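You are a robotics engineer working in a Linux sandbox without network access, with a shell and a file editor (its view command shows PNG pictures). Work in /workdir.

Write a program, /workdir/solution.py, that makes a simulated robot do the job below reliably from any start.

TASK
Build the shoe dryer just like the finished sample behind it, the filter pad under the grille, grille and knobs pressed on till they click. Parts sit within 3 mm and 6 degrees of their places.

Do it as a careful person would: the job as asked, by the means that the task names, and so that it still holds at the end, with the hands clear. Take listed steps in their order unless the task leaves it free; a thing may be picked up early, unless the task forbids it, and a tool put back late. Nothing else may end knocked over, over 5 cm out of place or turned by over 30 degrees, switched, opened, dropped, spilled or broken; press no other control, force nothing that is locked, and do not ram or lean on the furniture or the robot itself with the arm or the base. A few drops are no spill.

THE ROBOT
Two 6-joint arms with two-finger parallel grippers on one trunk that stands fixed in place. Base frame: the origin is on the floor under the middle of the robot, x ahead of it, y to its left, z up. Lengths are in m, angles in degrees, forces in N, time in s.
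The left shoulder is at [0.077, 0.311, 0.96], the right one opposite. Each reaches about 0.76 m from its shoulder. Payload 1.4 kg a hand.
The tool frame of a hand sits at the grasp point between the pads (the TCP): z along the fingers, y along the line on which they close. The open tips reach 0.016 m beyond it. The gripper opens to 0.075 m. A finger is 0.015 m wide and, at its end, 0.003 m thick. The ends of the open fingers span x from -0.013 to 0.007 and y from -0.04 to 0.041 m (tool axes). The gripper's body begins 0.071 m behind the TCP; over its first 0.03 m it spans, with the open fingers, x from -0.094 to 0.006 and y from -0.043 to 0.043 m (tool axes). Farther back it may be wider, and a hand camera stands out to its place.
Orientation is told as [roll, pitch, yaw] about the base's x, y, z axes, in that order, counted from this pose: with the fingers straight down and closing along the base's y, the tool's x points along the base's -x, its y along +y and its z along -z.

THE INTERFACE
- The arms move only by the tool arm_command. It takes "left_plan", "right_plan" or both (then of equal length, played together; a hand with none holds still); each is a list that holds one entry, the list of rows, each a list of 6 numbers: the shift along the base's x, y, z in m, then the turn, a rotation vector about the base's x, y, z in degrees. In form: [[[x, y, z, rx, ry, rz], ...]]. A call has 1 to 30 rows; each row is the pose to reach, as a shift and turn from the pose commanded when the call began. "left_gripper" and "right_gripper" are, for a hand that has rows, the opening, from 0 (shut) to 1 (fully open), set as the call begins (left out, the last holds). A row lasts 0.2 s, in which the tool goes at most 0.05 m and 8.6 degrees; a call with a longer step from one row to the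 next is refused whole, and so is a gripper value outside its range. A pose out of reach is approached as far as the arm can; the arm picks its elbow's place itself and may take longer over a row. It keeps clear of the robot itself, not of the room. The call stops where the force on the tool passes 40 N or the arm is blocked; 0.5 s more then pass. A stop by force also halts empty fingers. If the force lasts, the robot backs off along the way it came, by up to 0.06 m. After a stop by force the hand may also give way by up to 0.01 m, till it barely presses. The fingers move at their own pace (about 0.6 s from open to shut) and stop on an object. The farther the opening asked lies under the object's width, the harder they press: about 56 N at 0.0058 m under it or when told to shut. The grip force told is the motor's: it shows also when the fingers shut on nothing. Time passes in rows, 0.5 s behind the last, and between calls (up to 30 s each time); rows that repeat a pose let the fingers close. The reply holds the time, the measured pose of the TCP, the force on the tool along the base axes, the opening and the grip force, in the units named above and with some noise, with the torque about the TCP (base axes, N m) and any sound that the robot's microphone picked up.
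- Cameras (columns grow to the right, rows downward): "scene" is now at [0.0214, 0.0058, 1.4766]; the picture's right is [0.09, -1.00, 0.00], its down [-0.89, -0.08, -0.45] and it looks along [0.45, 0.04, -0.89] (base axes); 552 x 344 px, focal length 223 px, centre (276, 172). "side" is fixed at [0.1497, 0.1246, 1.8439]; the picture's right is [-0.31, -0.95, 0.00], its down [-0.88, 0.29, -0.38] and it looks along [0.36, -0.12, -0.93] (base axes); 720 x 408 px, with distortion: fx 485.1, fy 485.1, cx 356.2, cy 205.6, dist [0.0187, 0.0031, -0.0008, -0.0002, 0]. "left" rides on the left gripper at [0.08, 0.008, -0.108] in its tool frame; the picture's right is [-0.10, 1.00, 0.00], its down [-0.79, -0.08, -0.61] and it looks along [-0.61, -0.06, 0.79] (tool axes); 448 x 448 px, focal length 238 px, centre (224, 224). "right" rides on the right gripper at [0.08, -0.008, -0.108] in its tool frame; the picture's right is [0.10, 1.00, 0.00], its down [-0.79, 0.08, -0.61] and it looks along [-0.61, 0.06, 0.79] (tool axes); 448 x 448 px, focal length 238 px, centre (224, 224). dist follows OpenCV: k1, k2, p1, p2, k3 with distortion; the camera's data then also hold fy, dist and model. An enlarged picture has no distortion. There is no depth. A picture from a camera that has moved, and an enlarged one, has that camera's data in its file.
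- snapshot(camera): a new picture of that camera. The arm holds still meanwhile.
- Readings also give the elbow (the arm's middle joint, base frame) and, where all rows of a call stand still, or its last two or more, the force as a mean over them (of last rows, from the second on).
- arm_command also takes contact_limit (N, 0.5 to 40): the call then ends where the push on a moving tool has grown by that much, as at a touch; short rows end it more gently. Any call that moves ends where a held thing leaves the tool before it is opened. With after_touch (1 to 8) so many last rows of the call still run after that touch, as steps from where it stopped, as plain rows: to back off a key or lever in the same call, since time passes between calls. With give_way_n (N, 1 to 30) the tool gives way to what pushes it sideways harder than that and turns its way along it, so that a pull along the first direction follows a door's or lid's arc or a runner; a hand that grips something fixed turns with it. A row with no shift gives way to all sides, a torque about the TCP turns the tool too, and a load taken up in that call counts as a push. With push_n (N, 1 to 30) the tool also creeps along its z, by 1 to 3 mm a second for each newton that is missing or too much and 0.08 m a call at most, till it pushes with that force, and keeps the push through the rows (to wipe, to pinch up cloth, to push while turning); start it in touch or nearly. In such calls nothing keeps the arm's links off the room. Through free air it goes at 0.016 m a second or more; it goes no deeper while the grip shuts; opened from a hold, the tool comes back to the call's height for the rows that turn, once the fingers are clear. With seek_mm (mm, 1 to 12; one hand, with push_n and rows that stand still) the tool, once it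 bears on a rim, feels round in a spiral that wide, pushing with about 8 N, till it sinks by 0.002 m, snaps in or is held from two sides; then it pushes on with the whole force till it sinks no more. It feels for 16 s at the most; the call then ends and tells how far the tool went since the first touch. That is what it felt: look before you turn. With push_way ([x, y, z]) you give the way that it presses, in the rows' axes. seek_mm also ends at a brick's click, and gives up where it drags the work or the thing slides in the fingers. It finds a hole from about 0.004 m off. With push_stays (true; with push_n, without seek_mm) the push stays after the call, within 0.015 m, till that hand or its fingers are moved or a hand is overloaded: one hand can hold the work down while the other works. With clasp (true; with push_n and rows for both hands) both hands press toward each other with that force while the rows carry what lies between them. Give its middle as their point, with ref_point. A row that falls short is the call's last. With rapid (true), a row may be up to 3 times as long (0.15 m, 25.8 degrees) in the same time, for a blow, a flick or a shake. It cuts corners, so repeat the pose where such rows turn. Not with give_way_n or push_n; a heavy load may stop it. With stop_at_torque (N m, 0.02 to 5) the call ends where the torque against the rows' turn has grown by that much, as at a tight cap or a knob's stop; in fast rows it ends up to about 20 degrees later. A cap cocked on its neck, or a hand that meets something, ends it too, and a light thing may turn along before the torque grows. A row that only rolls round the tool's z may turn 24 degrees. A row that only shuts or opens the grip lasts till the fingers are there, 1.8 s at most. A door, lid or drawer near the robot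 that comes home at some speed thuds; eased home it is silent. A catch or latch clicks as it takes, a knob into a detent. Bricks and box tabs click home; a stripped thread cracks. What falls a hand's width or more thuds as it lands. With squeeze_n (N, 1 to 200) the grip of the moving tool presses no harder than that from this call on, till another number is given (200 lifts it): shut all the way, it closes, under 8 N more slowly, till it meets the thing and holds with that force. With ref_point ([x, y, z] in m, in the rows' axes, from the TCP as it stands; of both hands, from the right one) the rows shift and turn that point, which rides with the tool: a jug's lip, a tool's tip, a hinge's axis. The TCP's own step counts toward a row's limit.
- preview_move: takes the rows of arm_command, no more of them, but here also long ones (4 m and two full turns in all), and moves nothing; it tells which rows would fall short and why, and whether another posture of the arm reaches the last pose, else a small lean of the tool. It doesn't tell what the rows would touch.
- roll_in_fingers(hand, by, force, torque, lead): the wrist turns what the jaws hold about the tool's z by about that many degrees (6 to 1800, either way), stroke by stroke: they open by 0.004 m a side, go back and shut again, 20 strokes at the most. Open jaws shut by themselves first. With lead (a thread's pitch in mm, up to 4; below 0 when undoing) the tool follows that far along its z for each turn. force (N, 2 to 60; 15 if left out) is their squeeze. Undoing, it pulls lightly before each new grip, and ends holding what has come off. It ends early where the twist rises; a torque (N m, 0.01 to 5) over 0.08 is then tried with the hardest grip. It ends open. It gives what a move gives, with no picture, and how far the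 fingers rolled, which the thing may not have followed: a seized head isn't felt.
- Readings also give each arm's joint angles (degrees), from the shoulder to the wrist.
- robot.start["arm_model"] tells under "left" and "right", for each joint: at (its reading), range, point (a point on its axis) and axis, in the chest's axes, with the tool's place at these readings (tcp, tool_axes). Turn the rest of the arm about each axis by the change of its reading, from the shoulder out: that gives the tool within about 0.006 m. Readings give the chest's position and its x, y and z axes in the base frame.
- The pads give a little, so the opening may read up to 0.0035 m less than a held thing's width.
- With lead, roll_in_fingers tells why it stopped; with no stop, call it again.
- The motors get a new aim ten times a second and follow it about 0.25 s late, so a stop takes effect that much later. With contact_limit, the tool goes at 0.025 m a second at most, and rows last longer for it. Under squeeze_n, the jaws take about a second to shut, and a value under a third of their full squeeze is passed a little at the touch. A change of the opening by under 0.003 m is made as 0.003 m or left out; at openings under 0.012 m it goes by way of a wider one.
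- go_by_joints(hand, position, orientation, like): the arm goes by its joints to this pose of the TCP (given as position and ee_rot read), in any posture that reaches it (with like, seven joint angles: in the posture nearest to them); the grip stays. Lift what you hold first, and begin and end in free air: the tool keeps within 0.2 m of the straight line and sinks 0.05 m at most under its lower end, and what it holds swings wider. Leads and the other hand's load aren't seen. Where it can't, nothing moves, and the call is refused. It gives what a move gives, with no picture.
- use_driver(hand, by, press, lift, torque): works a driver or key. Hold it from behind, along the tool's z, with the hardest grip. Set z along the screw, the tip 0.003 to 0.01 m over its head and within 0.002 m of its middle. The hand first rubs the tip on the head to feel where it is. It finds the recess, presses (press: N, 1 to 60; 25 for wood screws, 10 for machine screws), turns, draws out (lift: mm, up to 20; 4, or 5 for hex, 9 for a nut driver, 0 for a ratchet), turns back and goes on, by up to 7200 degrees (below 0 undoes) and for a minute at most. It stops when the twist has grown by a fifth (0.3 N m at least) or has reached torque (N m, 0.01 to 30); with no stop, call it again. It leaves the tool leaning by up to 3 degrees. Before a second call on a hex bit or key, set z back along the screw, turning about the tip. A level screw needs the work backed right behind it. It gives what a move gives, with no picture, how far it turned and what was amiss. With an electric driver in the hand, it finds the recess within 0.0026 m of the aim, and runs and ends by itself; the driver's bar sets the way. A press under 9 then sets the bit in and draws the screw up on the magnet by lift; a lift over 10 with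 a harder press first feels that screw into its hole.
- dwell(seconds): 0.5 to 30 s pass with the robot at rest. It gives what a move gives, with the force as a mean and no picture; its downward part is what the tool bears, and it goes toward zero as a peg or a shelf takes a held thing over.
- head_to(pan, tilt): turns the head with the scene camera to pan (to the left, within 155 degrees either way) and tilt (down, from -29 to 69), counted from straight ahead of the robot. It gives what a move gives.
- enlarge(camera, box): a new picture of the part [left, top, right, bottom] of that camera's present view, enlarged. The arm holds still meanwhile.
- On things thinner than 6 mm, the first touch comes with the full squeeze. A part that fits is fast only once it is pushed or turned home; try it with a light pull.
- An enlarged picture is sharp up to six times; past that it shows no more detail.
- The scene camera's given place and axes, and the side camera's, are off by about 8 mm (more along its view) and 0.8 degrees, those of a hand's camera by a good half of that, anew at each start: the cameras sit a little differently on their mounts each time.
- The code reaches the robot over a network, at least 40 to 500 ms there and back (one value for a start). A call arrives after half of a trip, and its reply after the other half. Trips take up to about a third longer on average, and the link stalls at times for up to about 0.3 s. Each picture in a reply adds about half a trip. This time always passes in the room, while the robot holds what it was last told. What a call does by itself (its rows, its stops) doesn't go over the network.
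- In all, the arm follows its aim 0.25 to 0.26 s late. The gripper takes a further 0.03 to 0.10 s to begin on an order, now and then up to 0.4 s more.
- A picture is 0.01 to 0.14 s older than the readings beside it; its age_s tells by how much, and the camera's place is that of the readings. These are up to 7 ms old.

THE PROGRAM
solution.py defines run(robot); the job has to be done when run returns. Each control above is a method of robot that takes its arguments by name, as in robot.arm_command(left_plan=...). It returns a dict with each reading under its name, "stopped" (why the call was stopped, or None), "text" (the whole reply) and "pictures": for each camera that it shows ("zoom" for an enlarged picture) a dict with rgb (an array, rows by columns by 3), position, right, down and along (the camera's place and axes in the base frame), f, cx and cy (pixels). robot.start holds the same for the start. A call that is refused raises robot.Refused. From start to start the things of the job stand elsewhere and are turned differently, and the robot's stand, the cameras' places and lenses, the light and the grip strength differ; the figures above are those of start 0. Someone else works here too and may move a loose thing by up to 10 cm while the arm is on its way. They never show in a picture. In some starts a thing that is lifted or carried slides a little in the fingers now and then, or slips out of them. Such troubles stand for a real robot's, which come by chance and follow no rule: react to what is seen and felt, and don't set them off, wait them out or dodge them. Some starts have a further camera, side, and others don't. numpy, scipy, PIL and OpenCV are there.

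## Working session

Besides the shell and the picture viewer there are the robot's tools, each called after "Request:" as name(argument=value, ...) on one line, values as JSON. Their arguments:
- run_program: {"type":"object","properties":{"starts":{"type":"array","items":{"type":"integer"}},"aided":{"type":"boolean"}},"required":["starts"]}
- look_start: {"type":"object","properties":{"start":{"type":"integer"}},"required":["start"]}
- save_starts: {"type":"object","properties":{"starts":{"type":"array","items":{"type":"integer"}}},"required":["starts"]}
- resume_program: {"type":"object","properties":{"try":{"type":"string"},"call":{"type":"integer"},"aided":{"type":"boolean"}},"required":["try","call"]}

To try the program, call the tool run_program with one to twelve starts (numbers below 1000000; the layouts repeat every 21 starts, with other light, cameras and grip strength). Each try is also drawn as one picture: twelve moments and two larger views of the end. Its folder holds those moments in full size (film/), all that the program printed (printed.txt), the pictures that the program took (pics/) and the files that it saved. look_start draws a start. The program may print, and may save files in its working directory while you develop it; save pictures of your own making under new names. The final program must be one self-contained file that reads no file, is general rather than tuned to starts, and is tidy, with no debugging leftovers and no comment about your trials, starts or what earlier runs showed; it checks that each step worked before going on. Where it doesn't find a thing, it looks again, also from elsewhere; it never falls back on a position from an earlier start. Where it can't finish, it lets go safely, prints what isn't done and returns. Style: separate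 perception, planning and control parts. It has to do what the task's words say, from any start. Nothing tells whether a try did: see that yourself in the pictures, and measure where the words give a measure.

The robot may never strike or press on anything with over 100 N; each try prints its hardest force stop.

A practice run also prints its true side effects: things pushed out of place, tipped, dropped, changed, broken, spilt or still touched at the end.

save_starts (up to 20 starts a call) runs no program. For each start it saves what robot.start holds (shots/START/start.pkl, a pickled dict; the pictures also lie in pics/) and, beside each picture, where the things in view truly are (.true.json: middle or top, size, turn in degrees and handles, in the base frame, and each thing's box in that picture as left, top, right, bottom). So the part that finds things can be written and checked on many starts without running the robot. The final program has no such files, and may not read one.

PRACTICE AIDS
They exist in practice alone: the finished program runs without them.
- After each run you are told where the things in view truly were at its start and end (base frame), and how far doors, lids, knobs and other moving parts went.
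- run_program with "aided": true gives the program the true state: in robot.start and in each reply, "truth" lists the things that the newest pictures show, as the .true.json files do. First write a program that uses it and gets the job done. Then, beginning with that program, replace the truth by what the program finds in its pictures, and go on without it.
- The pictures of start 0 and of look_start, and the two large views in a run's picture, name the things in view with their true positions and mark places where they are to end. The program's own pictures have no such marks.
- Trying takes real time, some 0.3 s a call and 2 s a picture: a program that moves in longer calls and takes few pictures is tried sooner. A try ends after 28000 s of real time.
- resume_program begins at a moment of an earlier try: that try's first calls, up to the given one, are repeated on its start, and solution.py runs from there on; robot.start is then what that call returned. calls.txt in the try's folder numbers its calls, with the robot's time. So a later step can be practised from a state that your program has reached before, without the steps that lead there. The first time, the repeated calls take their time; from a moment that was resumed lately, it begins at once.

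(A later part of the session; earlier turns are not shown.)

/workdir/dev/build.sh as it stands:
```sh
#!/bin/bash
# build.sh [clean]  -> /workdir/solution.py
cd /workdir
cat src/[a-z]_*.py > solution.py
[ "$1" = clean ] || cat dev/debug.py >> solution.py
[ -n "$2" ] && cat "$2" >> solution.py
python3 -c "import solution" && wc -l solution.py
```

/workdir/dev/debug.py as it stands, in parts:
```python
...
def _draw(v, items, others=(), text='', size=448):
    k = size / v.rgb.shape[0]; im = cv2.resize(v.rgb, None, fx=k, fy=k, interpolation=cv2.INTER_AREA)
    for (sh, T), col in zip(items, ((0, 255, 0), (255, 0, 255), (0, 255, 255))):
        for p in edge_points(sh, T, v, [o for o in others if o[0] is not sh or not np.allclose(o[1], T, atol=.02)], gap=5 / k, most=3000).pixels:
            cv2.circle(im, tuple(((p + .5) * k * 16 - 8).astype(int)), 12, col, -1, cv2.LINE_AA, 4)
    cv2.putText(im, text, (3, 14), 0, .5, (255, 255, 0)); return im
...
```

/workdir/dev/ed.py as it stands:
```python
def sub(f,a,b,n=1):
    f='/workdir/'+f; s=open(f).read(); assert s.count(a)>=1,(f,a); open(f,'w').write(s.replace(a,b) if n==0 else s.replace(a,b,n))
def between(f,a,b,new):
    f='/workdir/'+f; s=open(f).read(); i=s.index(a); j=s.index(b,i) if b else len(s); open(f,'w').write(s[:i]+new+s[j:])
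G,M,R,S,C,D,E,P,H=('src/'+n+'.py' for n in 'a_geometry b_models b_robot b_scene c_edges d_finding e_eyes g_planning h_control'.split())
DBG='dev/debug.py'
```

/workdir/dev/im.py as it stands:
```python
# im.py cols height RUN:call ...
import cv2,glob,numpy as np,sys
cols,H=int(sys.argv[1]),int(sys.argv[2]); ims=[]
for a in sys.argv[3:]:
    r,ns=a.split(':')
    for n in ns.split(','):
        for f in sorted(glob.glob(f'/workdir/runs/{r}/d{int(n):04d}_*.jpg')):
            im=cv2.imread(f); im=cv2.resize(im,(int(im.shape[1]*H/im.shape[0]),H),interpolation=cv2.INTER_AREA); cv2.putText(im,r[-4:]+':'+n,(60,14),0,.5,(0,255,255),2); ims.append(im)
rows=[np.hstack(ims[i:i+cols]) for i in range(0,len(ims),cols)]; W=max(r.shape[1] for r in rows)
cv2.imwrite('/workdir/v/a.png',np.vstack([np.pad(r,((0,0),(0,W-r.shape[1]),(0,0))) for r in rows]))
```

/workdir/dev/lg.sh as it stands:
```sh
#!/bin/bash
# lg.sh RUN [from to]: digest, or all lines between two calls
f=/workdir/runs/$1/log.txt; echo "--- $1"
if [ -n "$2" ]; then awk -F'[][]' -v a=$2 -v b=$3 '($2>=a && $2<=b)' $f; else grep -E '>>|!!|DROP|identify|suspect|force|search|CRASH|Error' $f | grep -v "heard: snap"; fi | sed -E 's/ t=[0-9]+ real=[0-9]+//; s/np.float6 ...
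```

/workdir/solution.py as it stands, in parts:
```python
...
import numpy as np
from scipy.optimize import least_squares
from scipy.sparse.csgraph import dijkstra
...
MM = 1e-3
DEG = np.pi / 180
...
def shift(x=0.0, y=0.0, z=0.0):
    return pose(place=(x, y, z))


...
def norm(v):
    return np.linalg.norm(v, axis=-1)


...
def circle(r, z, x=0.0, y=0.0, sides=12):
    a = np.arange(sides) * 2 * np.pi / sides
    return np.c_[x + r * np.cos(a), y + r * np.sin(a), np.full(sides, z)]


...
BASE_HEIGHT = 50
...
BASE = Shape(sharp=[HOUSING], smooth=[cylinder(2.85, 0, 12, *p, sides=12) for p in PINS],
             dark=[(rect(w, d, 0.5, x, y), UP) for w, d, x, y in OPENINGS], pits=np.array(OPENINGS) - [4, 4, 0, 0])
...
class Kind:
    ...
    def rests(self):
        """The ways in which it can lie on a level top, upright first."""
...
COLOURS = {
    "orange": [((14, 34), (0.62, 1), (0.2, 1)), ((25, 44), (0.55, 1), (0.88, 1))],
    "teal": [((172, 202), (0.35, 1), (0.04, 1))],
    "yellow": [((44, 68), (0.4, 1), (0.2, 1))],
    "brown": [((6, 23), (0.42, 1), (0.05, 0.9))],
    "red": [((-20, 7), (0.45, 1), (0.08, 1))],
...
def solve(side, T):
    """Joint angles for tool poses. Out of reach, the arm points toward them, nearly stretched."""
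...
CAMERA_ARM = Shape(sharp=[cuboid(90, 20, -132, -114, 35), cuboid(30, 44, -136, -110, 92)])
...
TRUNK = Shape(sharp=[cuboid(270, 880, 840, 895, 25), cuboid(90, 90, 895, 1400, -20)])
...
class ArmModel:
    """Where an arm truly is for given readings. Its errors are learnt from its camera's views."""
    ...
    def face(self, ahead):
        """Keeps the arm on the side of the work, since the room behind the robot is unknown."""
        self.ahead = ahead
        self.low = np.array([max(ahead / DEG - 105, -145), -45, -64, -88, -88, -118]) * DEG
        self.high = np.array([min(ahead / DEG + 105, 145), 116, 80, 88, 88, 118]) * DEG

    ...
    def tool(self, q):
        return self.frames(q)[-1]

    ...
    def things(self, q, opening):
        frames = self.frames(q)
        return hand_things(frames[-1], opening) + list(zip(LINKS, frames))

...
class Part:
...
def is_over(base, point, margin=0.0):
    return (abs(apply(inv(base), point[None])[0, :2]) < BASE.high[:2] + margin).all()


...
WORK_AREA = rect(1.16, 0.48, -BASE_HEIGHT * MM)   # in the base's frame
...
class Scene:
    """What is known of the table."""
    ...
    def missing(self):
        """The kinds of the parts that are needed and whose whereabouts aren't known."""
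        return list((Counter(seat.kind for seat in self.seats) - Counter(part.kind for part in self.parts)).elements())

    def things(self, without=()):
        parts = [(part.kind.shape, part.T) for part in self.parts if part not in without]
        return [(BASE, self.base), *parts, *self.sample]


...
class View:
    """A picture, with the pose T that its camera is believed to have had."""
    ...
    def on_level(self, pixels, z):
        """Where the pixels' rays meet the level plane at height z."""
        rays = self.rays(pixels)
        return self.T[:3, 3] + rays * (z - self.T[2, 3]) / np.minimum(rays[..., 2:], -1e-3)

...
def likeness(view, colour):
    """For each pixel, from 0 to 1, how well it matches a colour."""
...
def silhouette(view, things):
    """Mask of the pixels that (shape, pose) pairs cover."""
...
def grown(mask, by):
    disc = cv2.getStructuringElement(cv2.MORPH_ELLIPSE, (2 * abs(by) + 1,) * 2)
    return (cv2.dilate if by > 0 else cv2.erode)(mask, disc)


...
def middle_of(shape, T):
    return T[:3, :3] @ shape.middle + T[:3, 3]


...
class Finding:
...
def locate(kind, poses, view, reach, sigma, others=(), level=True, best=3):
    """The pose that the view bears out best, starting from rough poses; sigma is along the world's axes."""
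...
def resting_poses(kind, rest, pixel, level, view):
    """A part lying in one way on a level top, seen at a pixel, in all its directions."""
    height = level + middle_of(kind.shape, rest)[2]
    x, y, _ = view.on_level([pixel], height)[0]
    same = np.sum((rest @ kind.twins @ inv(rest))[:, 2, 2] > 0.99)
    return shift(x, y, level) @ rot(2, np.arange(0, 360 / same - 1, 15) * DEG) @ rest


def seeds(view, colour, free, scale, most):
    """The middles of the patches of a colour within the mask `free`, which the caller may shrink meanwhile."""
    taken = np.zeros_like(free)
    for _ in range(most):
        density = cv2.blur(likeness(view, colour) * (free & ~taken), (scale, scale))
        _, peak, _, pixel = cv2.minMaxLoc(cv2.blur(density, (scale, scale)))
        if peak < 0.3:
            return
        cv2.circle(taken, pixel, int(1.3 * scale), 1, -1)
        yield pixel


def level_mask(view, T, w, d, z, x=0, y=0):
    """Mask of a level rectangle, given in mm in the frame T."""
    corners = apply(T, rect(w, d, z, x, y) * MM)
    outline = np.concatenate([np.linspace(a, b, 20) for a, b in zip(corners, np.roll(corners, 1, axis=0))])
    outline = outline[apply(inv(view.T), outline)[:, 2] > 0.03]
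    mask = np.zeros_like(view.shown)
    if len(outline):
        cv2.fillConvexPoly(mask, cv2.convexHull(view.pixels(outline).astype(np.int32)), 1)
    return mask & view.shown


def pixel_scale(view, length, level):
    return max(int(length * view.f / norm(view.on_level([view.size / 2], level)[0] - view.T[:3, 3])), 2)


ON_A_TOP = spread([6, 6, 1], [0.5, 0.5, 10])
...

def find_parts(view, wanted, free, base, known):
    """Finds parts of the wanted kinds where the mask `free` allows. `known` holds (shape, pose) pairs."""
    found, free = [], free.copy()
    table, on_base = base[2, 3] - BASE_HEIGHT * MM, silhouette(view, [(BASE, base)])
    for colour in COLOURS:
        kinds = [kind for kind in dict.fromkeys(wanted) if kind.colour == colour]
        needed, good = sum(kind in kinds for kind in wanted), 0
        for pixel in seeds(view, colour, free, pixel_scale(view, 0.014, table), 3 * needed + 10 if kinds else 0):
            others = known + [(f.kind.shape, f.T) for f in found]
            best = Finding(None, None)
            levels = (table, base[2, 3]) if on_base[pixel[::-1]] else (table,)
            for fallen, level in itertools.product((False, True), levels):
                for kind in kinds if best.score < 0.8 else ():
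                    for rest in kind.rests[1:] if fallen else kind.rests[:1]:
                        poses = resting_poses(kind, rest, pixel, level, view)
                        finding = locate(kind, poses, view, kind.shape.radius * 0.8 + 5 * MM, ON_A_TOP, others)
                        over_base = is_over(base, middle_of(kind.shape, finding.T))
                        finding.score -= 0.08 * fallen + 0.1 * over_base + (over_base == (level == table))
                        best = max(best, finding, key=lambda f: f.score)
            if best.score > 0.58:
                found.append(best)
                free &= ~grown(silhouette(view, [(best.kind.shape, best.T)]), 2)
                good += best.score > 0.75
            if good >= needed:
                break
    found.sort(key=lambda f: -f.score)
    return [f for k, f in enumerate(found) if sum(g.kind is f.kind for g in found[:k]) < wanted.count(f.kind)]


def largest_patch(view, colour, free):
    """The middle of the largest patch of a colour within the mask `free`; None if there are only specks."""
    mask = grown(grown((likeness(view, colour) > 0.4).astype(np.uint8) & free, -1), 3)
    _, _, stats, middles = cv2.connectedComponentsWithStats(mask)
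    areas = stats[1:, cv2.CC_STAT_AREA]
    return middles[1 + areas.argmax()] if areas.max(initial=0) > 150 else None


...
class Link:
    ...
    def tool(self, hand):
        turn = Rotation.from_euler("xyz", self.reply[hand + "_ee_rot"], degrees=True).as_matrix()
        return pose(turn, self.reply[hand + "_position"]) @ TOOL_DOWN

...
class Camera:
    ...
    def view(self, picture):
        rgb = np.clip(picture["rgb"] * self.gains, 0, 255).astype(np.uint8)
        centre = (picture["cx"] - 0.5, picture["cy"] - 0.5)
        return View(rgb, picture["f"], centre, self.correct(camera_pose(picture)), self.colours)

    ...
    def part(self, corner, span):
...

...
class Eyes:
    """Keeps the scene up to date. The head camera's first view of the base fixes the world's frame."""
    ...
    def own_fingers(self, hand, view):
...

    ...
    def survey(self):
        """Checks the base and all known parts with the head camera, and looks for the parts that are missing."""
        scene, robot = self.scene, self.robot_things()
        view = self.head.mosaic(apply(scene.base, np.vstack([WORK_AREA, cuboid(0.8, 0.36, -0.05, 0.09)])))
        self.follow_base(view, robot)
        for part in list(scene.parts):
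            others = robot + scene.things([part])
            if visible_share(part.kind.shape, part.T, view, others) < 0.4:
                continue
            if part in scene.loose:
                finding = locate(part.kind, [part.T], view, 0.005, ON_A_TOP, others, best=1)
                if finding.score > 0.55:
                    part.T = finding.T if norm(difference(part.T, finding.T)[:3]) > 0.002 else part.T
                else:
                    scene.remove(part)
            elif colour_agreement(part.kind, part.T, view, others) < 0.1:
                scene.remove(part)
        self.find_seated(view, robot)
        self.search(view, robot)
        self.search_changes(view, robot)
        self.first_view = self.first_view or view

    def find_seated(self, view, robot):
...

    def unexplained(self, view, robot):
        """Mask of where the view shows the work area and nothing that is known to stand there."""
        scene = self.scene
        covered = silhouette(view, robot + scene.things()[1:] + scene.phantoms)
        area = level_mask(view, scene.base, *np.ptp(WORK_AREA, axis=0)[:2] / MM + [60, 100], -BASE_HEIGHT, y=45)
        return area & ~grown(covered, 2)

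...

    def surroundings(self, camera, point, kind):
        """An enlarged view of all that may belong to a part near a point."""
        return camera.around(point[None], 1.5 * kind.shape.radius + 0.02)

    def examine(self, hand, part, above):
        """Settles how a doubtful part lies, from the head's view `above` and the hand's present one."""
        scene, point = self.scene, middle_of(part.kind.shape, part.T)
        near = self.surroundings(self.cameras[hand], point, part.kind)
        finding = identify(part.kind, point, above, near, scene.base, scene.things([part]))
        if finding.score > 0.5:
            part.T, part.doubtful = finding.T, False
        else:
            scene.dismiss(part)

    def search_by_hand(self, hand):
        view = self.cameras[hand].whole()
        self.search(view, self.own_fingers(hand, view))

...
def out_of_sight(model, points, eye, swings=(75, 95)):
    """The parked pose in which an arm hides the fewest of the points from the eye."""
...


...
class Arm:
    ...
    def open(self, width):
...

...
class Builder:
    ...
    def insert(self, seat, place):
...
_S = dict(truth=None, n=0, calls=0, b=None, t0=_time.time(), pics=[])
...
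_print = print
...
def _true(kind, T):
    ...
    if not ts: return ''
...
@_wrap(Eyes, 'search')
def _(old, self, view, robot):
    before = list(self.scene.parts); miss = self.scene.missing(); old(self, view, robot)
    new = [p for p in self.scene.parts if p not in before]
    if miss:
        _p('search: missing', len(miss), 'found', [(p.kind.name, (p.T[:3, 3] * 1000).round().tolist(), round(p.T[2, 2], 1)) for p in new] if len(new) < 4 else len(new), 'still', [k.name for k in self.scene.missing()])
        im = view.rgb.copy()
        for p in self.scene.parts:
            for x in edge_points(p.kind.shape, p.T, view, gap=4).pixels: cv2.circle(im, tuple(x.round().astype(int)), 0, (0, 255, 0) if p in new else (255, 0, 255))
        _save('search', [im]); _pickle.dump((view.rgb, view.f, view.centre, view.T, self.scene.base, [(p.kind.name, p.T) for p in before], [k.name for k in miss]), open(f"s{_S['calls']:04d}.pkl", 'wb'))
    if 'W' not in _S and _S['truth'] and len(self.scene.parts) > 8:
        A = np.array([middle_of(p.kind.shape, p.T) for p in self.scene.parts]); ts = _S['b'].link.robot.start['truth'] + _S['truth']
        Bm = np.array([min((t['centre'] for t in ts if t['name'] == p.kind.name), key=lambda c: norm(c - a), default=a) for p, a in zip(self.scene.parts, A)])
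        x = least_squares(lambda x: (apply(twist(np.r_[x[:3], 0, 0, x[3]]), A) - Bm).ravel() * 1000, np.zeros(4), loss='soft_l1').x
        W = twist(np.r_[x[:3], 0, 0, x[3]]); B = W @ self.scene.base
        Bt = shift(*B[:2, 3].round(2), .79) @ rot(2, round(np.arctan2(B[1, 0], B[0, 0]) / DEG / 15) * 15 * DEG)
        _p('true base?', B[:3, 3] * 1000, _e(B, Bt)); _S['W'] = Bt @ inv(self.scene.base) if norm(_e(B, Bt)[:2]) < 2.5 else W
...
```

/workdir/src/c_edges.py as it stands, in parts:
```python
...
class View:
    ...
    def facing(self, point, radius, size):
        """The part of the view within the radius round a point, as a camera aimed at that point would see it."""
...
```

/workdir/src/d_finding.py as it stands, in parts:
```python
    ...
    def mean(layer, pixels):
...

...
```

```bash
cd /workdir/dev && cat > e1.py <<'EOF'
from ed import *
sub(G,'from scipy.optimize import least_squares','from scipy.optimize import least_squares, linear_sum_assignment')
between(D,'def seeds(','def level_mask','''def seeds(view, colour, free, scale, most):
    """The middles of the patches of a colour within the mask `free`, which the caller may shrink meanwhile.

    Patches that stand alone come before those that belong to a wide area of the colour.
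    """
    taken, alone = np.zeros_like(free), 1 - 0.6 * cv2.blur(likeness(view, colour), (9 * scale,) * 2)
    for _ in range(most):
        density = cv2.blur(likeness(view, colour) * (free & ~taken), (scale, scale))
        _, peak, _, pixel = cv2.minMaxLoc(cv2.blur(density, (scale, scale)) * alone)
        if peak < 0.22:
            return
        cv2.circle(taken, pixel, int(1.3 * scale), 1, -1)
        yield pixel


''')
between(D,'def find_parts(','def largest_patch','''def part_at(kind, pixel, view, base, others, any_way):
    """The part that explains a pixel best: standing on the table or, with `any_way`, also fallen or on the base."""
    table, best = base[2, 3] - BASE_HEIGHT * MM, Finding(kind, None)
    levels = (table, base[2, 3]) if any_way and silhouette(view, [(BASE, base)])[pixel[::-1]] else (table,)
    for rest, level in itertools.product(kind.rests if any_way else kind.rests[:1], levels):
        poses = resting_poses(kind, rest, pixel, level, view)
        finding = locate(kind, poses, view, kind.shape.radius * 0.8 + 5 * MM, ON_A_TOP, others)
        over_base = is_over(base, middle_of(kind.shape, finding.T))
        finding.score -= 0.08 * (rest is not kind.rests[0]) + 0.1 * over_base + (over_base == (level == table))
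        if finding.score > best.score and grown(silhouette(view, [(kind.shape, finding.T)]), 3)[pixel[::-1]]:
            best = finding
        if best.score > 0.85:
            break
    return best


def find_parts(view, wanted, free, base, known, any_way):
    """Finds parts of the wanted kinds where the mask `free` allows. `known` holds (shape, pose) pairs."""
    found, free, scale = [], free.copy(), pixel_scale(view, 0.014, base[2, 3] - BASE_HEIGHT * MM)
    for colour in COLOURS:
        kinds, options, chosen = [kind for kind in wanted if kind.colour == colour], [], []
        for pixel in seeds(view, colour, free, scale, 3 * len(kinds) + 10 if kinds else 0):
            others = known + [(f.kind.shape, f.T) for f in found + chosen]
            findings = {kind: part_at(kind, pixel, view, base, others, any_way) for kind in set(kinds)}
            best = max(findings.values(), key=lambda f: f.score)
            if best.score > 0.58:
                free &= ~grown(silhouette(view, [(best.kind.shape, best.T)]), 2)
                options.append([findings[kind] for kind in kinds])
                pairs = linear_sum_assignment([[min(0.58 - f.score, 0) for f in row] for row in options])
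                chosen = [options[i][j] for i, j in zip(*pairs) if options[i][j].score > 0.58]
            if sum(f.score > 0.78 for f in chosen) == len(kinds):
                break
        found += chosen
    return found


''')
sub(E,'''        self.search(view, robot)
        self.search_changes(view, robot)
        self.first_view = self.first_view or view
''','''        changed = changes(self.first_view or view, view)
        self.search(view, robot, changed)
        self.search_changes(view, robot, changed)
        self.first_view = self.first_view or view
''')
between(E,'    def unexplained(','    def surroundings(','''    def unexplained(self, view, robot, changed):
        """Mask of where the view shows the work area and nothing that is known to stand there."""
        scene = self.scene
        covered = silhouette(view, robot + scene.things()[1:] + scene.phantoms)
        covered |= silhouette(view, [(BASE, scene.base)]) & ~changed
        area = level_mask(view, scene.base, *np.ptp(WORK_AREA, axis=0)[:2] / MM + [60, 100], -BASE_HEIGHT, y=45)
        return area & ~grown(covered, 2)

    def search(self, view, robot, changed):
        scene, disturbed = self.scene, self.first_view is not None
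        free = self.unexplained(view, robot, changed)
        for found in find_parts(view, scene.missing(), free, scene.base, robot + scene.things(), disturbed):
            scene.parts.append(Part(found.kind, found.T, doubtful=disturbed or found.score < 0.7))

    def search_changes(self, view, robot, changed):
        """Suspects a missing part where its colour has turned up since the first survey."""
        scene = self.scene
        for kind in scene.missing():
            pixel = largest_patch(view, kind.colour, self.unexplained(view, robot, changed) & changed)
            if pixel is not None:
                x, y, _ = view.on_level([pixel], scene.level + 0.02)[0]
                scene.parts.append(Part(kind, shift(x, y, scene.level) @ kind.rests[0], doubtful=True))

''')
sub(E,'self.search(view, self.own_fingers(hand, view))','self.search(view, self.own_fingers(hand, view), np.zeros_like(view.shown))')
sub(E,'if finding.score > 0.5:\n            part.T, part.doubtful','if finding.score > 0.58:\n            part.T, part.doubtful')
sub(D,'def largest_patch(','''def changes(before, view):
    """Mask of where a view differs from an earlier one that was taken in the same direction."""
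    onto = np.c_[np.eye(2), view.centre - before.centre]
    image = cv2.warpAffine(before.image, onto, view.size, dst=view.image.copy(), borderMode=cv2.BORDER_TRANSPARENT)
    return (norm(view.image - image) > 35).astype(np.uint8)


def largest_patch(''')
sub(DBG,'''def _(old, self, view, robot):
    before = list(self.scene.parts); miss = self.scene.missing(); old(self, view, robot)''','''def _(old, self, view, robot, changed):
    before = list(self.scene.parts); miss = self.scene.missing(); old(self, view, robot, changed)''')
sub(DBG,'''def _(old, self, view, robot):
    n = len(self.scene.parts); old(self, view, robot)''','''def _(old, self, view, robot, changed):
    n = len(self.scene.parts); old(self, view, robot, changed)''')
EOF
python3 e1.py && ./build.sh && cat > t32.py <<'EOF'
import sys,pickle,glob,time,json; sys.path.insert(0,'/workdir')
import solution as S
from solution import *
print=S._print
np.set_printoptions(precision=2,suppress=True,linewidth=200)
KINDS={k.name:k for k in vars(S).values() if isinstance(k,Kind)}
def load(r):
    f=sorted(glob.glob(f'/workdir/runs/{r}/s0*.pkl'))[0]
    rgb,f,c,T,base,known,miss=pickle.load(open(f,'rb'))
    rec=pickle.load(open(sorted(glob.glob(f'/workdir/runs/{r}/r0*.pkl'))[0],'rb'))
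    return View(rgb,f,c,T),base,[KINDS[m] for m in miss],rec
old=S.seeds; log=[]
def seeds(view,colour,free,scale,most):
    for k,p in enumerate(old(view,colour,free,scale,most)):
        log.append((colour,p,float(cv2.blur(cv2.blur(likeness(view,colour)*free,(scale,scale)),(scale,scale))[p[::-1]])))
        yield p
S.seeds=seeds
for r in sys.argv[1:]:
    v,base,miss,rec=load(r); log.clear()
    sample=[(eval(n),X) for n,X in rec['others']][-15:]
    robot=[(TRUNK,np.eye(4))]
    for side in (1,-1):
        m=ArmModel(side,np.eye(4),0); m.face(np.arctan2(base[1,1],base[0,1])); q=out_of_sight(m,Scene(base).work_points,v.T)
        robot+=m.things(q,.075)+[(CAMERA_ARM,m.tool(q))]
    class E: pass
    e=E(); e.scene=Scene(base,sample)
    free=Eyes.unexplained(e,v,robot,np.zeros_like(v.shown))
    t=time.time(); F=find_parts(v,miss,free,base,robot+e.scene.things(),False)
    S._S['truth']=rec['truth']; S._S['W']=rec['W'] if rec['W'] is not None else np.eye(4)
    errs=[(f.kind.name,S._true(f.kind,f.T)) for f in F]
    bad=[x for x in errs if not x[1] or norm(np.array(x[1][2:].split(']')[0].split(),float))>7]
    print(r,len(F),'seeds',len(log),'minpeak %.2f'%min(l[2] for l in log),[(f.kind.name[:6],round(f.score,2)) for f in sorted(F,key=lambda f:f.score)[:3]],bad,'%.0fs'%(time.time()-t),flush=True)
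EOF
cd /workdir; R=($(ls runs)); python3 dev/t32.py ${R[@]:0:11} > /tmp/a1 2>&1 & python3 dev/t32.py ${R[@]:14} > /tmp/a2 2>&1; wait; cat /tmp/a1 /tmp/a2
```

```text
2599 solution.py
019_start5 13 seeds 13 minpeak 0.90 [('filter', np.float64(0.79)), ('short ', np.float64(0.83)), ('mitten', np.float64(0.89))] [] 3s
020_start1 13 seeds 31 minpeak 0.31 [('mitten', np.float64(0.63)), ('filter', np.float64(0.68)), ('short ', np.float64(0.74))] [] 9s
020_start14 13 seeds 13 minpeak 0.94 [('filter', np.float64(0.83)), ('long d', np.float64(0.85)), ('shoe n', np.float64(0.89))] [] 3s
020_start3 13 seeds 13 minpeak 0.87 [('mitten', np.float64(0.76)), ('long d', np.float64(0.83)), ('filter', np.float64(0.84))] [] 3s
021_start1008 13 seeds 14 minpeak 0.92 [('short ', np.float64(0.84)), ('filter', np.float64(0.85)), ('shoe n', np.float64(0.9))] [('filter pad', 'e[ 58.03 -28.17   0.05] t0')] 3s
021_start1010 13 seeds 26 minpeak 0.23 [('cedar ', np.float64(0.63)), ('short ', np.float64(0.73)), ('mitten', np.float64(0.74))] [] 8s
021_start1013 13 seeds 31 minpeak 0.25 [('short ', np.float64(0.6)), ('filter', np.float64(0.7)), ('mitten', np.float64(0.72))] [] 10s
021_start1014 13 seeds 13 minpeak 0.90 [('filter', np.float64(0.82)), ('shoe n', np.float64(0.84)), ('short ', np.float64(0.86))] [] 3s
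021_start11 13 seeds 13 minpeak 0.78 [('mitten', np.float64(0.63)), ('filter', np.float64(0.83)), ('long d', np.float64(0.87))] [] 3s
021_start14 13 seeds 13 minpeak 0.94 [('filter', np.float64(0.83)), ('long d', np.float64(0.87)), ('short ', np.float64(0.88))] [] 3s
021_start3 13 seeds 13 minpeak 0.88 [('mitten', np.float64(0.77)), ('filter', np.float64(0.84)), ('long d', np.float64(0.84))] [] 3s
024_start10 13 seeds 14 minpeak 0.79 [('filter', np.float64(0.83)), ('filter', np.float64(0.87)), ('short ', np.float64(0.89))] [] 3s
024_start17 13 seeds 35 minpeak 0.23 [('shoe n', np.float64(0.71)), ('long d', np.float64(0.75)), ('mitten', np.float64(0.79))] [('long duct', 'e[15.52  0.8  -0.01] t0')] 10s
024_start19 13 seeds 14 minpeak 0.86 [('long d', np.float64(0.81)), ('filter', np.float64(0.82)), ('short ', np.float64(0.89))] [('filter pad', 'e[14.54 55.12  0.02] t0')] 3s
024_start2 13 seeds 14 minpeak 0.82 [('cedar ', np.float64(0.6)), ('filter', np.float64(0.82)), ('short ', np.float64(0.86))] [] 3s
024_start35 13 seeds 14 minpeak 0.23 [('timer ', np.float64(0.74)), ('cedar ', np.float64(0.76)), ('shoe n', np.float64(0.83))] [] 3s
024_start4 13 seeds 13 minpeak 0.94 [('mitten', np.float64(0.75)), ('long d', np.float64(0.79)), ('long d', np.float64(0.8))] [] 3s
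024_start6 13 seeds 33 minpeak 0.33 [('filter', np.float64(0.78)), ('shoe n', np.float64(0.84)), ('short ', np.float64(0.88))] [] 11s
024_start8 13 seeds 13 minpeak 0.91 [('mitten', np.float64(0.82)), ('filter', np.float64(0.83)), ('short ', np.float64(0.83))] [] 3s
024_start9 13 seeds 14 minpeak 0.89 [('filter', np.float64(0.78)), ('filter', np.float64(0.85)), ('mitten', np.float64(0.87))] [] 3s
```

```bash
cd /workdir && cat >> dev/t32.py <<'EOF'
    for f in F:
        if f.score<.76:
            o=robot+e.scene.things()+[(g.kind.shape,g.T) for g in F if g is not f]
            w=v.facing(middle_of(f.kind.shape,f.T),f.kind.shape.radius*1.5+.01,200)
            im=S._draw(w,[(f.kind.shape,f.T)],o,f'{r[9:]} q{f.fit.quality:.2f} c{2*f.score-f.fit.quality:.2f}',200)
            globals().setdefault('IM',[]).append(np.vstack([im,np.dstack([likeness(w,f.kind.colour)*255]*3).astype(np.uint8)]))
IM=globals().get('IM',[])
if IM:
    IM+= [IM[0]*0]*(-len(IM)%7); cv2.imwrite('/workdir/v/a.png',np.vstack([np.hstack(IM[k:k+7]) for k in range(0,len(IM),7)])[...,::-1])
EOF
python3 dev/t32.py 020_start1 021_start1010 021_start1013 024_start2 024_start17 021_start11 >/dev/null
```

```text
(no output)
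```

View /workdir/v/a.png

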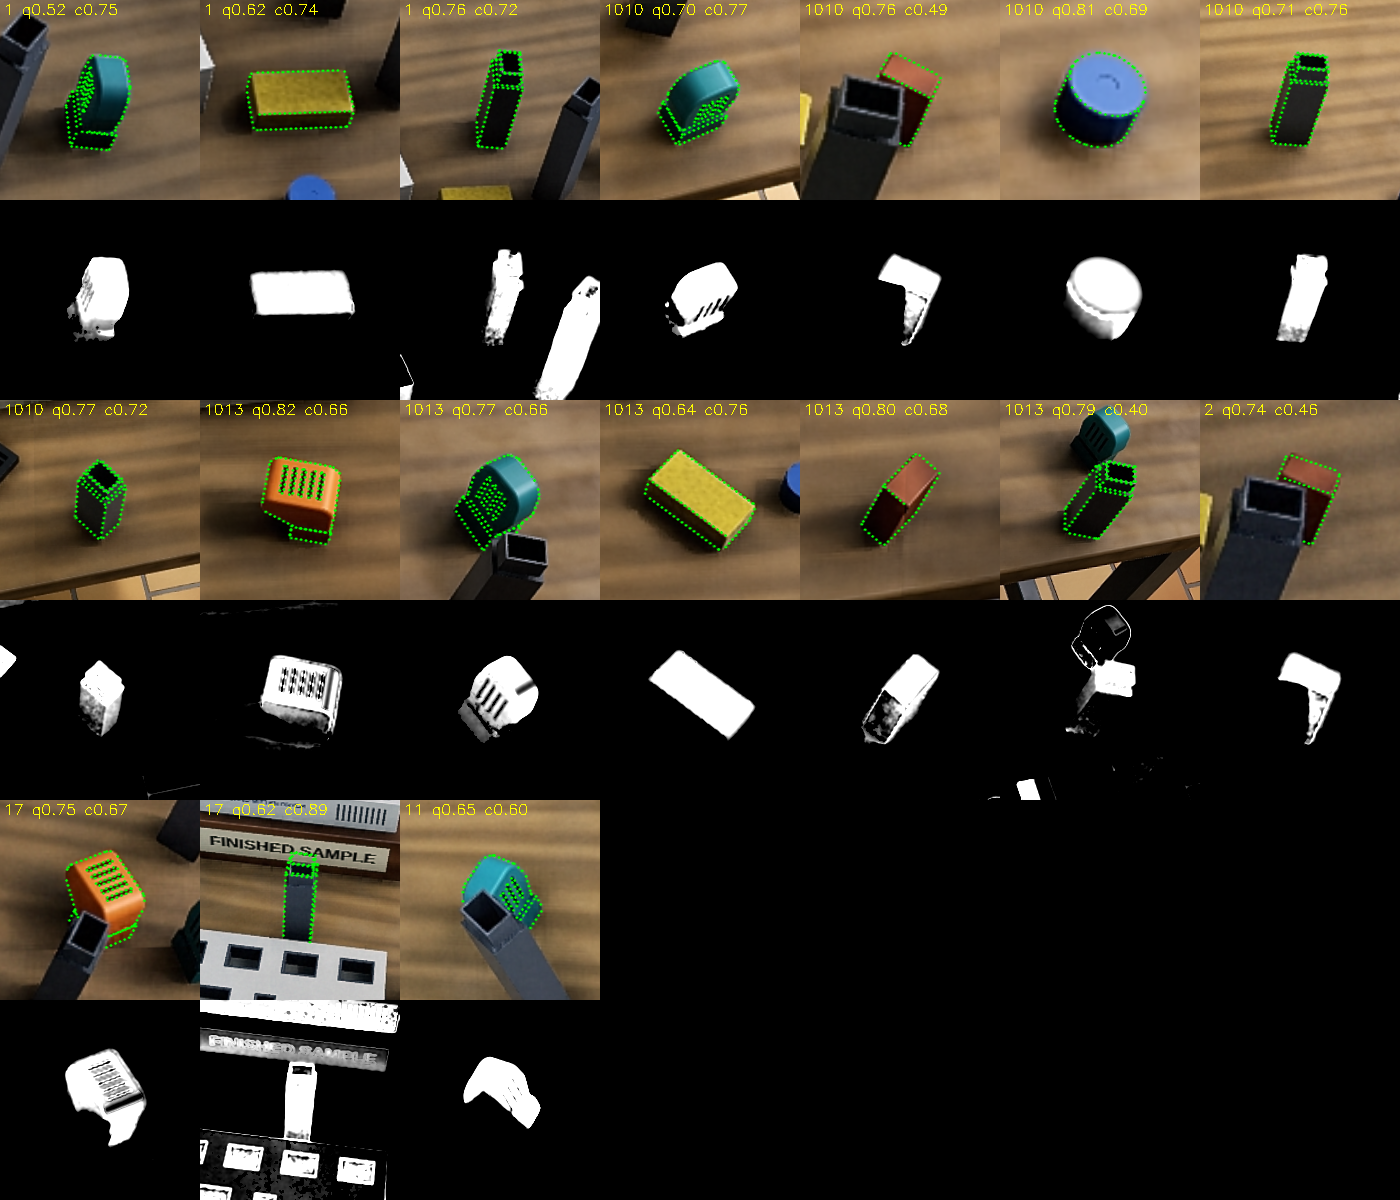

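```bash
cd /workdir && W=200 dev/lg.sh 024_start17 398 500 | head -50; cat > /tmp/t.py <<'EOF'
import sys,pickle; sys.path.insert(0,'/workdir'); sys.argv=sys.argv[:1]
exec(open('/workdir/dev/t32.py').read().split('old=S.seeds')[0])
for r in '021_start1013 021_start1010 020_start1 024_start17 024_start6 024_start35'.split():
    v,base,miss,rec=load(r); hsv=cv2.cvtColor(v.image/255,cv2.COLOR_RGB2HSV); W=rec['W']
    for n,X in rec['others'][:-15]:
        if 'DUCT' in n or 'GRILLE' in n:
            m=grown(silhouette(v,[(eval(n),X)]),-2)>0; l=likeness(v,'grey')[m]
            if l.mean()<.9: print(r,n,'%.2f'%l.mean(),np.percentile(hsv[m][l<.5],[10,50,90],axis=0).T.round(2).tolist())
EOF
python3 /tmp/t.py
```

```text
--- 024_start17
[402] == long duct left seat cost 1.9 w 32 tilt 35>35 from [604.7 61.9 751.2] to [540.7 176.2 781.2]
[405] look 0.16 moved [2.9 0.2 1.3 -0. 0.3 -0.2] e[5.4 0.6 1.3] t0 tool err 
[405] >> Setback: the long duct isn't where it was.
[415] identify long duct 0.86 at [601.2 59.5 817.6] tilt 0 e[-1.4 -1.9 -0.6] t0 2s
[416] == long duct right table cost 2.1 w 32 tilt 30>30 from [606.2 -282.4 751.2] to [350.9 -117. 751.2]
[419] look 0.83 moved [1.3 -4. -1.5 -0.5 0.3 -3.2] e[1.8 -2.2 -1.4] t0 tool err 
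[422] look 0.72 moved [1.8 0.2 -1.2 0. 0.5 -2.4] e[4.3 -2. -2.7] t0 tool err [2.3 0.5 -2.6 0.2 1. -2.4]
[424] look 0.71 moved [1. 0.1 0.2 -0. 0. -0.1] e[5.3 -1.9 -2.4] t0 tool err [1.6 0.9 0.4 -0.1 -0.1 0.1]
[427] hold 0.72/0.67 [1. -0.1 -1. -0.1 -0. 0.1] w 0.031
[429] hold 0.75/0.75 [-0.1 -0. 0.3 0. 0.5 0.] w 0.031
[438] == long duct left seat cost 1.0 w 32 tilt 20>20 from [347.5 -115.8 751.2] to [540.7 176.2 781.2]
[442] look 0.90 moved [0.3 0.2 1.1 -0.3 0.5 0.1] e[1.5 -0.2 1.1] t0 tool err 
[445] look 0.90 moved [0.1 -0.1 0.5 0.1 0.1 0.1] e[1.7 -0.4 1.5] t0 tool err [0.8 -0.9 0.9 -0.1 -0. 0.]
[448] hold 0.88 [1.2 -0.2 -0.4 -0.1 0.4 0.1] w 0.031
[452] seat 0.91 [-2.6 -2.4 54.4 0.2 0.2 -0.1] dhold [0.2 -0. -0.2 0.] e[0.7 -0.6 0.4] t0
[457] seat 0.85 [-0.6 0.6 22.5 -0.1 0. -0.1] dhold [-0.1 -0. -0. -0.] e[0.6 -0.4 0.5] t1
[459] lower 22.5 29:22.3/4,1N 26:22.0/2,2N True [0.5 -0.2]
[464] left 0.93 [0.1 0.2 0.4 0.1 0.3 -0.2] dhold False e[0.7 -0. 0.4] t0
[469] == long duct left seat cost 2.7 w 32 tilt 40>40 from [600.9 59.5 750.6] to [540.8 114.2 781.2]
[472] look 0.00 moved [0. 0. 0. 0. 0. 0.] e[-1.4 -1.9 -0.6] t0 tool err 
[472] >> Setback: the long duct isn't where it was.
[483] identify long duct 0.82 at [600.3 61.1 819.5] tilt 0 e[-2.3 -0.2 1.3] t0 12s
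[485] == long duct left seat cost 2.8 w 24 tilt 65>65 from [600.1 61.2 752.5] to [540.8 114.2 781.2]
[489] look 0.85 moved [1.7 -1.1 -1.8 0.2 0.2 -1.] e[-0.4 -1.5 -0.5] t0 tool err 
[492] look 0.87 moved [0.3 -1. 0.5 -0. 0. 0.2] e[-0. -2.6 0.] t0 tool err [0.6 -1.3 1.9 0. -0.2 0.5]
[495] hold 0.90 [0.1 -0.3 -0.8 -0.4 -0.2 0.8] w 0.0232
[499] seat 0.85 [1.2 0.6 50.9 0.4 -0.4 -0.] dhold [0.2 -0.1 -0.1 -0.1] e[1. 0.2 -0.1] t1
021_start1013 GRILLE.shape 0.78 [[21.02, 31.74, 35.16], [0.3, 0.52, 0.63], [0.02, 0.09, 0.12]]
021_start1013 SHORT_DUCT.shape 0.40 [[15.9, 23.36, 31.29], [0.24, 0.35, 0.44], [0.03, 0.06, 0.15]]
021_start1010 GRILLE.shape 0.67 [[21.04, 27.02, 31.88], [0.32, 0.57, 0.72], [0.03, 0.06, 0.09]]
021_start1010 SHORT_DUCT.shape 0.71 [[30.18, 40.42, 47.65], [0.21, 0.26, 0.34], [0.05, 0.08, 0.18]]
021_start1010 SHORT_DUCT.shape 0.78 [[31.32, 33.81, 41.89], [0.23, 0.34, 0.53], [0.06, 0.16, 0.24]]
020_start1 SHORT_DUCT.shape 0.86 [[5.14, 14.52, 324.58], [0.21, 0.3, 0.42], [0.04, 0.07, 0.11]]
020_start1 GRILLE.shape 0.82 [[16.28, 28.26, 31.4], [0.25, 0.4, 0.5], [0.04, 0.11, 0.16]]
020_start1 SHORT_DUCT.shape 0.72 [[10.25, 26.97, 31.07], [0.23, 0.33, 0.52], [0.01, 0.09, 0.18]]
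024_start17 LONG_DUCT.shape 0.83 [[169.68, 215.52, 226.0], [0.01, 0.02, 0.75], [0.06, 0.64, 0.76]]
024_start6 GRILLE.shape 0.66 [[17.08, 28.69, 32.72], [0.3, 0.54, 0.66], [0.04, 0.1, 0.13]]
024_start35 GRILLE.shape 0.87 [[7.38, 25.82, 348.9], [0.32, 0.48, 0.65], [0.01, 0.04, 0.08]]
024_start35 LONG_DUCT.shape 0.86 [[11.87, 50.03, 341.97], [0.34, 0.47, 0.7], [0.01, 0.02, 0.03]]
```

```bash
cd /workdir && python3 dev/im.py 4 380 024_start17:405,472,422,489; W=200 dev/lg.sh 024_start9 470 500; W=200 dev/lg.sh 024_start9 585 630
```

```text
--- 024_start9
[470] lower 22.2 28:21.8/4,1N 25:21.9/2,2N True [0.3 0.8]
[475] left 0.92 [0.1 -0.2 0.6 0.3 0.2 -0.2] dhold False e[0.5 -0.5 0.6] t0
[480] == long duct right seat cost 2.2 w 32 tilt 60>60 from [646.1 9.8 741.1] to [562.3 112.8 771.2]
[484] look 0.85 moved [1.8 1.4 0.8 -0.3 0.5 1.2] e[3.1 1.6 0.8] t0 tool err 
[489] look 0.71 moved [5.5 2. -0.7 -0.4 0.1 -0.6] e[8.7 4. 0.1] t0 tool err [6.1 2.7 -0.9 -0.4 0. -0.5]
[490] force right [-22.2 -6.7 -1.4] ['pick', 'reach_for', 'come_to']
[491] !! [] stopped in row 3 (right hand): the force on the tool passed its limit at 40 N (the readings are from after the stop); the commanded pose is now the measured one
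[491] >> Setback: the right arm was stopped (stopped in row 3 (right hand): the force on the tool passed its limit at 40 N (the readings are from after the stop); the commanded pose is now the measure
[499] == long duct right seat cost 2.4 w 32 tilt 64>65 from [646.3 10.3 741.3] to [562.3 112.8 771.2]
--- 024_start9
[589] == shoe nozzle right table skewed cost 3.5 w 64 tilt 52>52 from [740.5 -112.9 741.2] to [371.7 290.8 741.2]
[592] look 0.93 moved [3.8 1.8 -1. 0.1 0.2 1.8] e[2.8 2.2 -1.2] t0 tool err 
[596] look 0.84 moved [8.1 1.8 -0.8 -0.1 -0.1 -0.2] e[10.9 3.9 -2.] t0 tool err [9.1 1.7 -0.3 0.1 -0.3 -0.3]
[597] force right [-37.5 -7.5 8.5] ['pick', 'reach_for', 'come_to']
[597] >> Setback: the right arm doesn't follow its command.
[604] == shoe nozzle right table skewed cost 4.2 w 67 tilt 46>46 from [742.6 -113.1 739.3] to [354.7 131.2 741.2]
[607] look 0.94 moved [2.1 1.7 1.3 0.3 0.1 0.3] e[3.1 1.7 -0.7] t0 tool err 
[609] >> Setback: the right arm doesn't follow its command.
[616] == shoe nozzle right table skewed cost 4.3 w 66 tilt 58>58 from [741.2 -112.7 740.6] to [357.5 52.2 741.2]
[619] look 0.96 moved [3.8 1.6 0.2 -0.3 0.2 0.2] e[3.5 2.2 -0.6] t0 tool err 
[621] >> Setback: the right arm doesn't follow its command.
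[628] == shoe nozzle right table skewed cost 4.7 w 67 tilt 52>52 from [741. -112.9 740.8] to [374.4 291.2 741.2]
```

View /workdir/v/a.png

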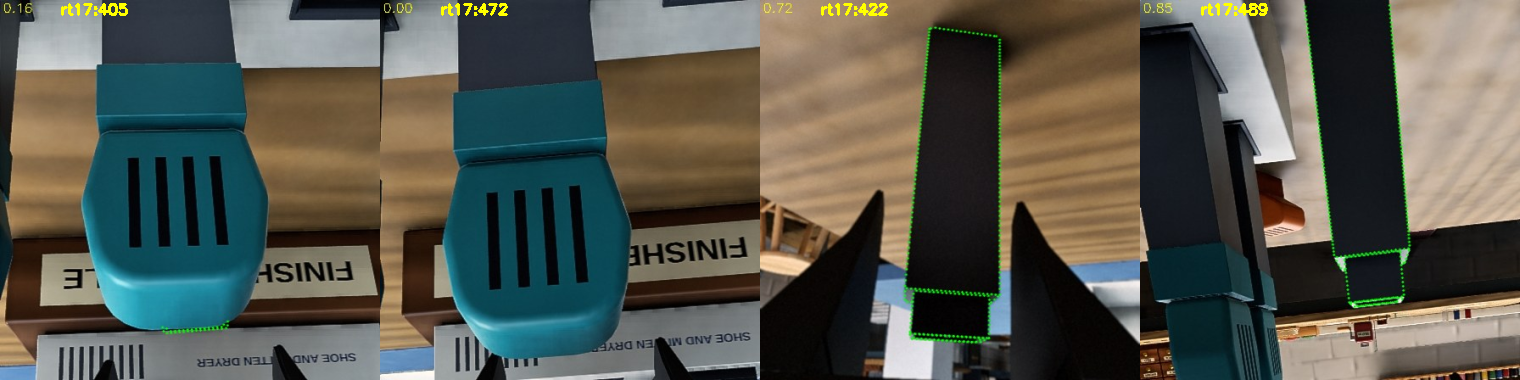

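```bash
cd /workdir && grep -n -E '^ *(48[5-9]|49[01]|59[3-7]|60[89])\b' runs/024_start9/calls.txt | cut -c1-220; grep -E 'calib right|base' runs/024_start9/log.txt | cut -c1-250; ls runs/024_start9/pics | tail -3;  python3 - <<'EOF'
import sys,pickle,json,glob; sys.path.insert(0,'/workdir')
import solution as S
from solution import *
np.set_printoptions(precision=1,suppress=True)
for c in (484,489,592,596,607,619):
    r=pickle.load(open(f'/workdir/runs/024_start9/r{c:04d}.pkl','rb'))
    palm=[X for n,X in r['others'] if n=='PALM'][0]
    S._print(c,palm[:3,3]*1000,solve(-1,palm)/DEG)
EOF
```

```text
485:485 921.5 s arm_command
486:486 924.0 s arm_command
487:487 926.4 s arm_command
488:488 928.8 s arm_command
489:489 929.1 s enlarge
490:490 931.9 s arm_command
491:491 933.2 s arm_command
593:593 1119.7 s arm_command
594:594 1122.1 s arm_command
595:595 1124.6 s arm_command
596:596 1124.9 s enlarge
597:597 1127.8 s arm_command
608:608 1152.6 s arm_command
609:609 1155.1 s arm_command
[8] base [532.2 81.7 791.2] -89.87352888666136 [('heat ', 48, 1), ('timer', 98, 1), ('cedar', 0, 1), ('short', 31, 1), ('short', 93, 1), ('mitte', 31, 1), ('mitte', 93, 1), ('long ', -93, 1), ('long ', -31, 1), ('shoe ', -93, 1), ('shoe ', -31, 1)] [
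[14] true base? [519.6 79.9 790.] [0.4 0.1 -0. -0. 0. -0.]
[45] calib right 7 res [1.2 0.7 0.4 0.1 0.1 0.1] [-0.4 1. -1. 6.2 0.3 3.5 -0. -0.1 0.3 29.7 -2.9 -2.2 -0.3 -0.1 -0.2 -10.6 -2.7 6.4 0.5 0.1 0.] [103.1 99.1 97.9]
776_zoom.png
777_zoom.json
777_zoom.png
484 [641.6 -37.3 902.8] [ 14.1  74.  -71.2  52.8  53.  -49.6]
489 [647.2   4.9 834.3] [ 17.8  81.6 -71.2  43.7  51.6 -46.6]
592 [ 722.2 -131.3  848. ] [ 10.   79.7 -71.2  32.2  23.2 -20.6]
596 [ 740.3 -112.3  779.4] [ 10.9  86.8 -71.2  27.2  24.9 -21.1]
607 [ 727.3 -113.   876.9] [ 14.9  76.3 -71.2  34.2   5.6  -9.8]
619 [ 739.6 -141.5  873.3] [  5.5  79.8 -71.2  28.   40.9 -29.9]
```

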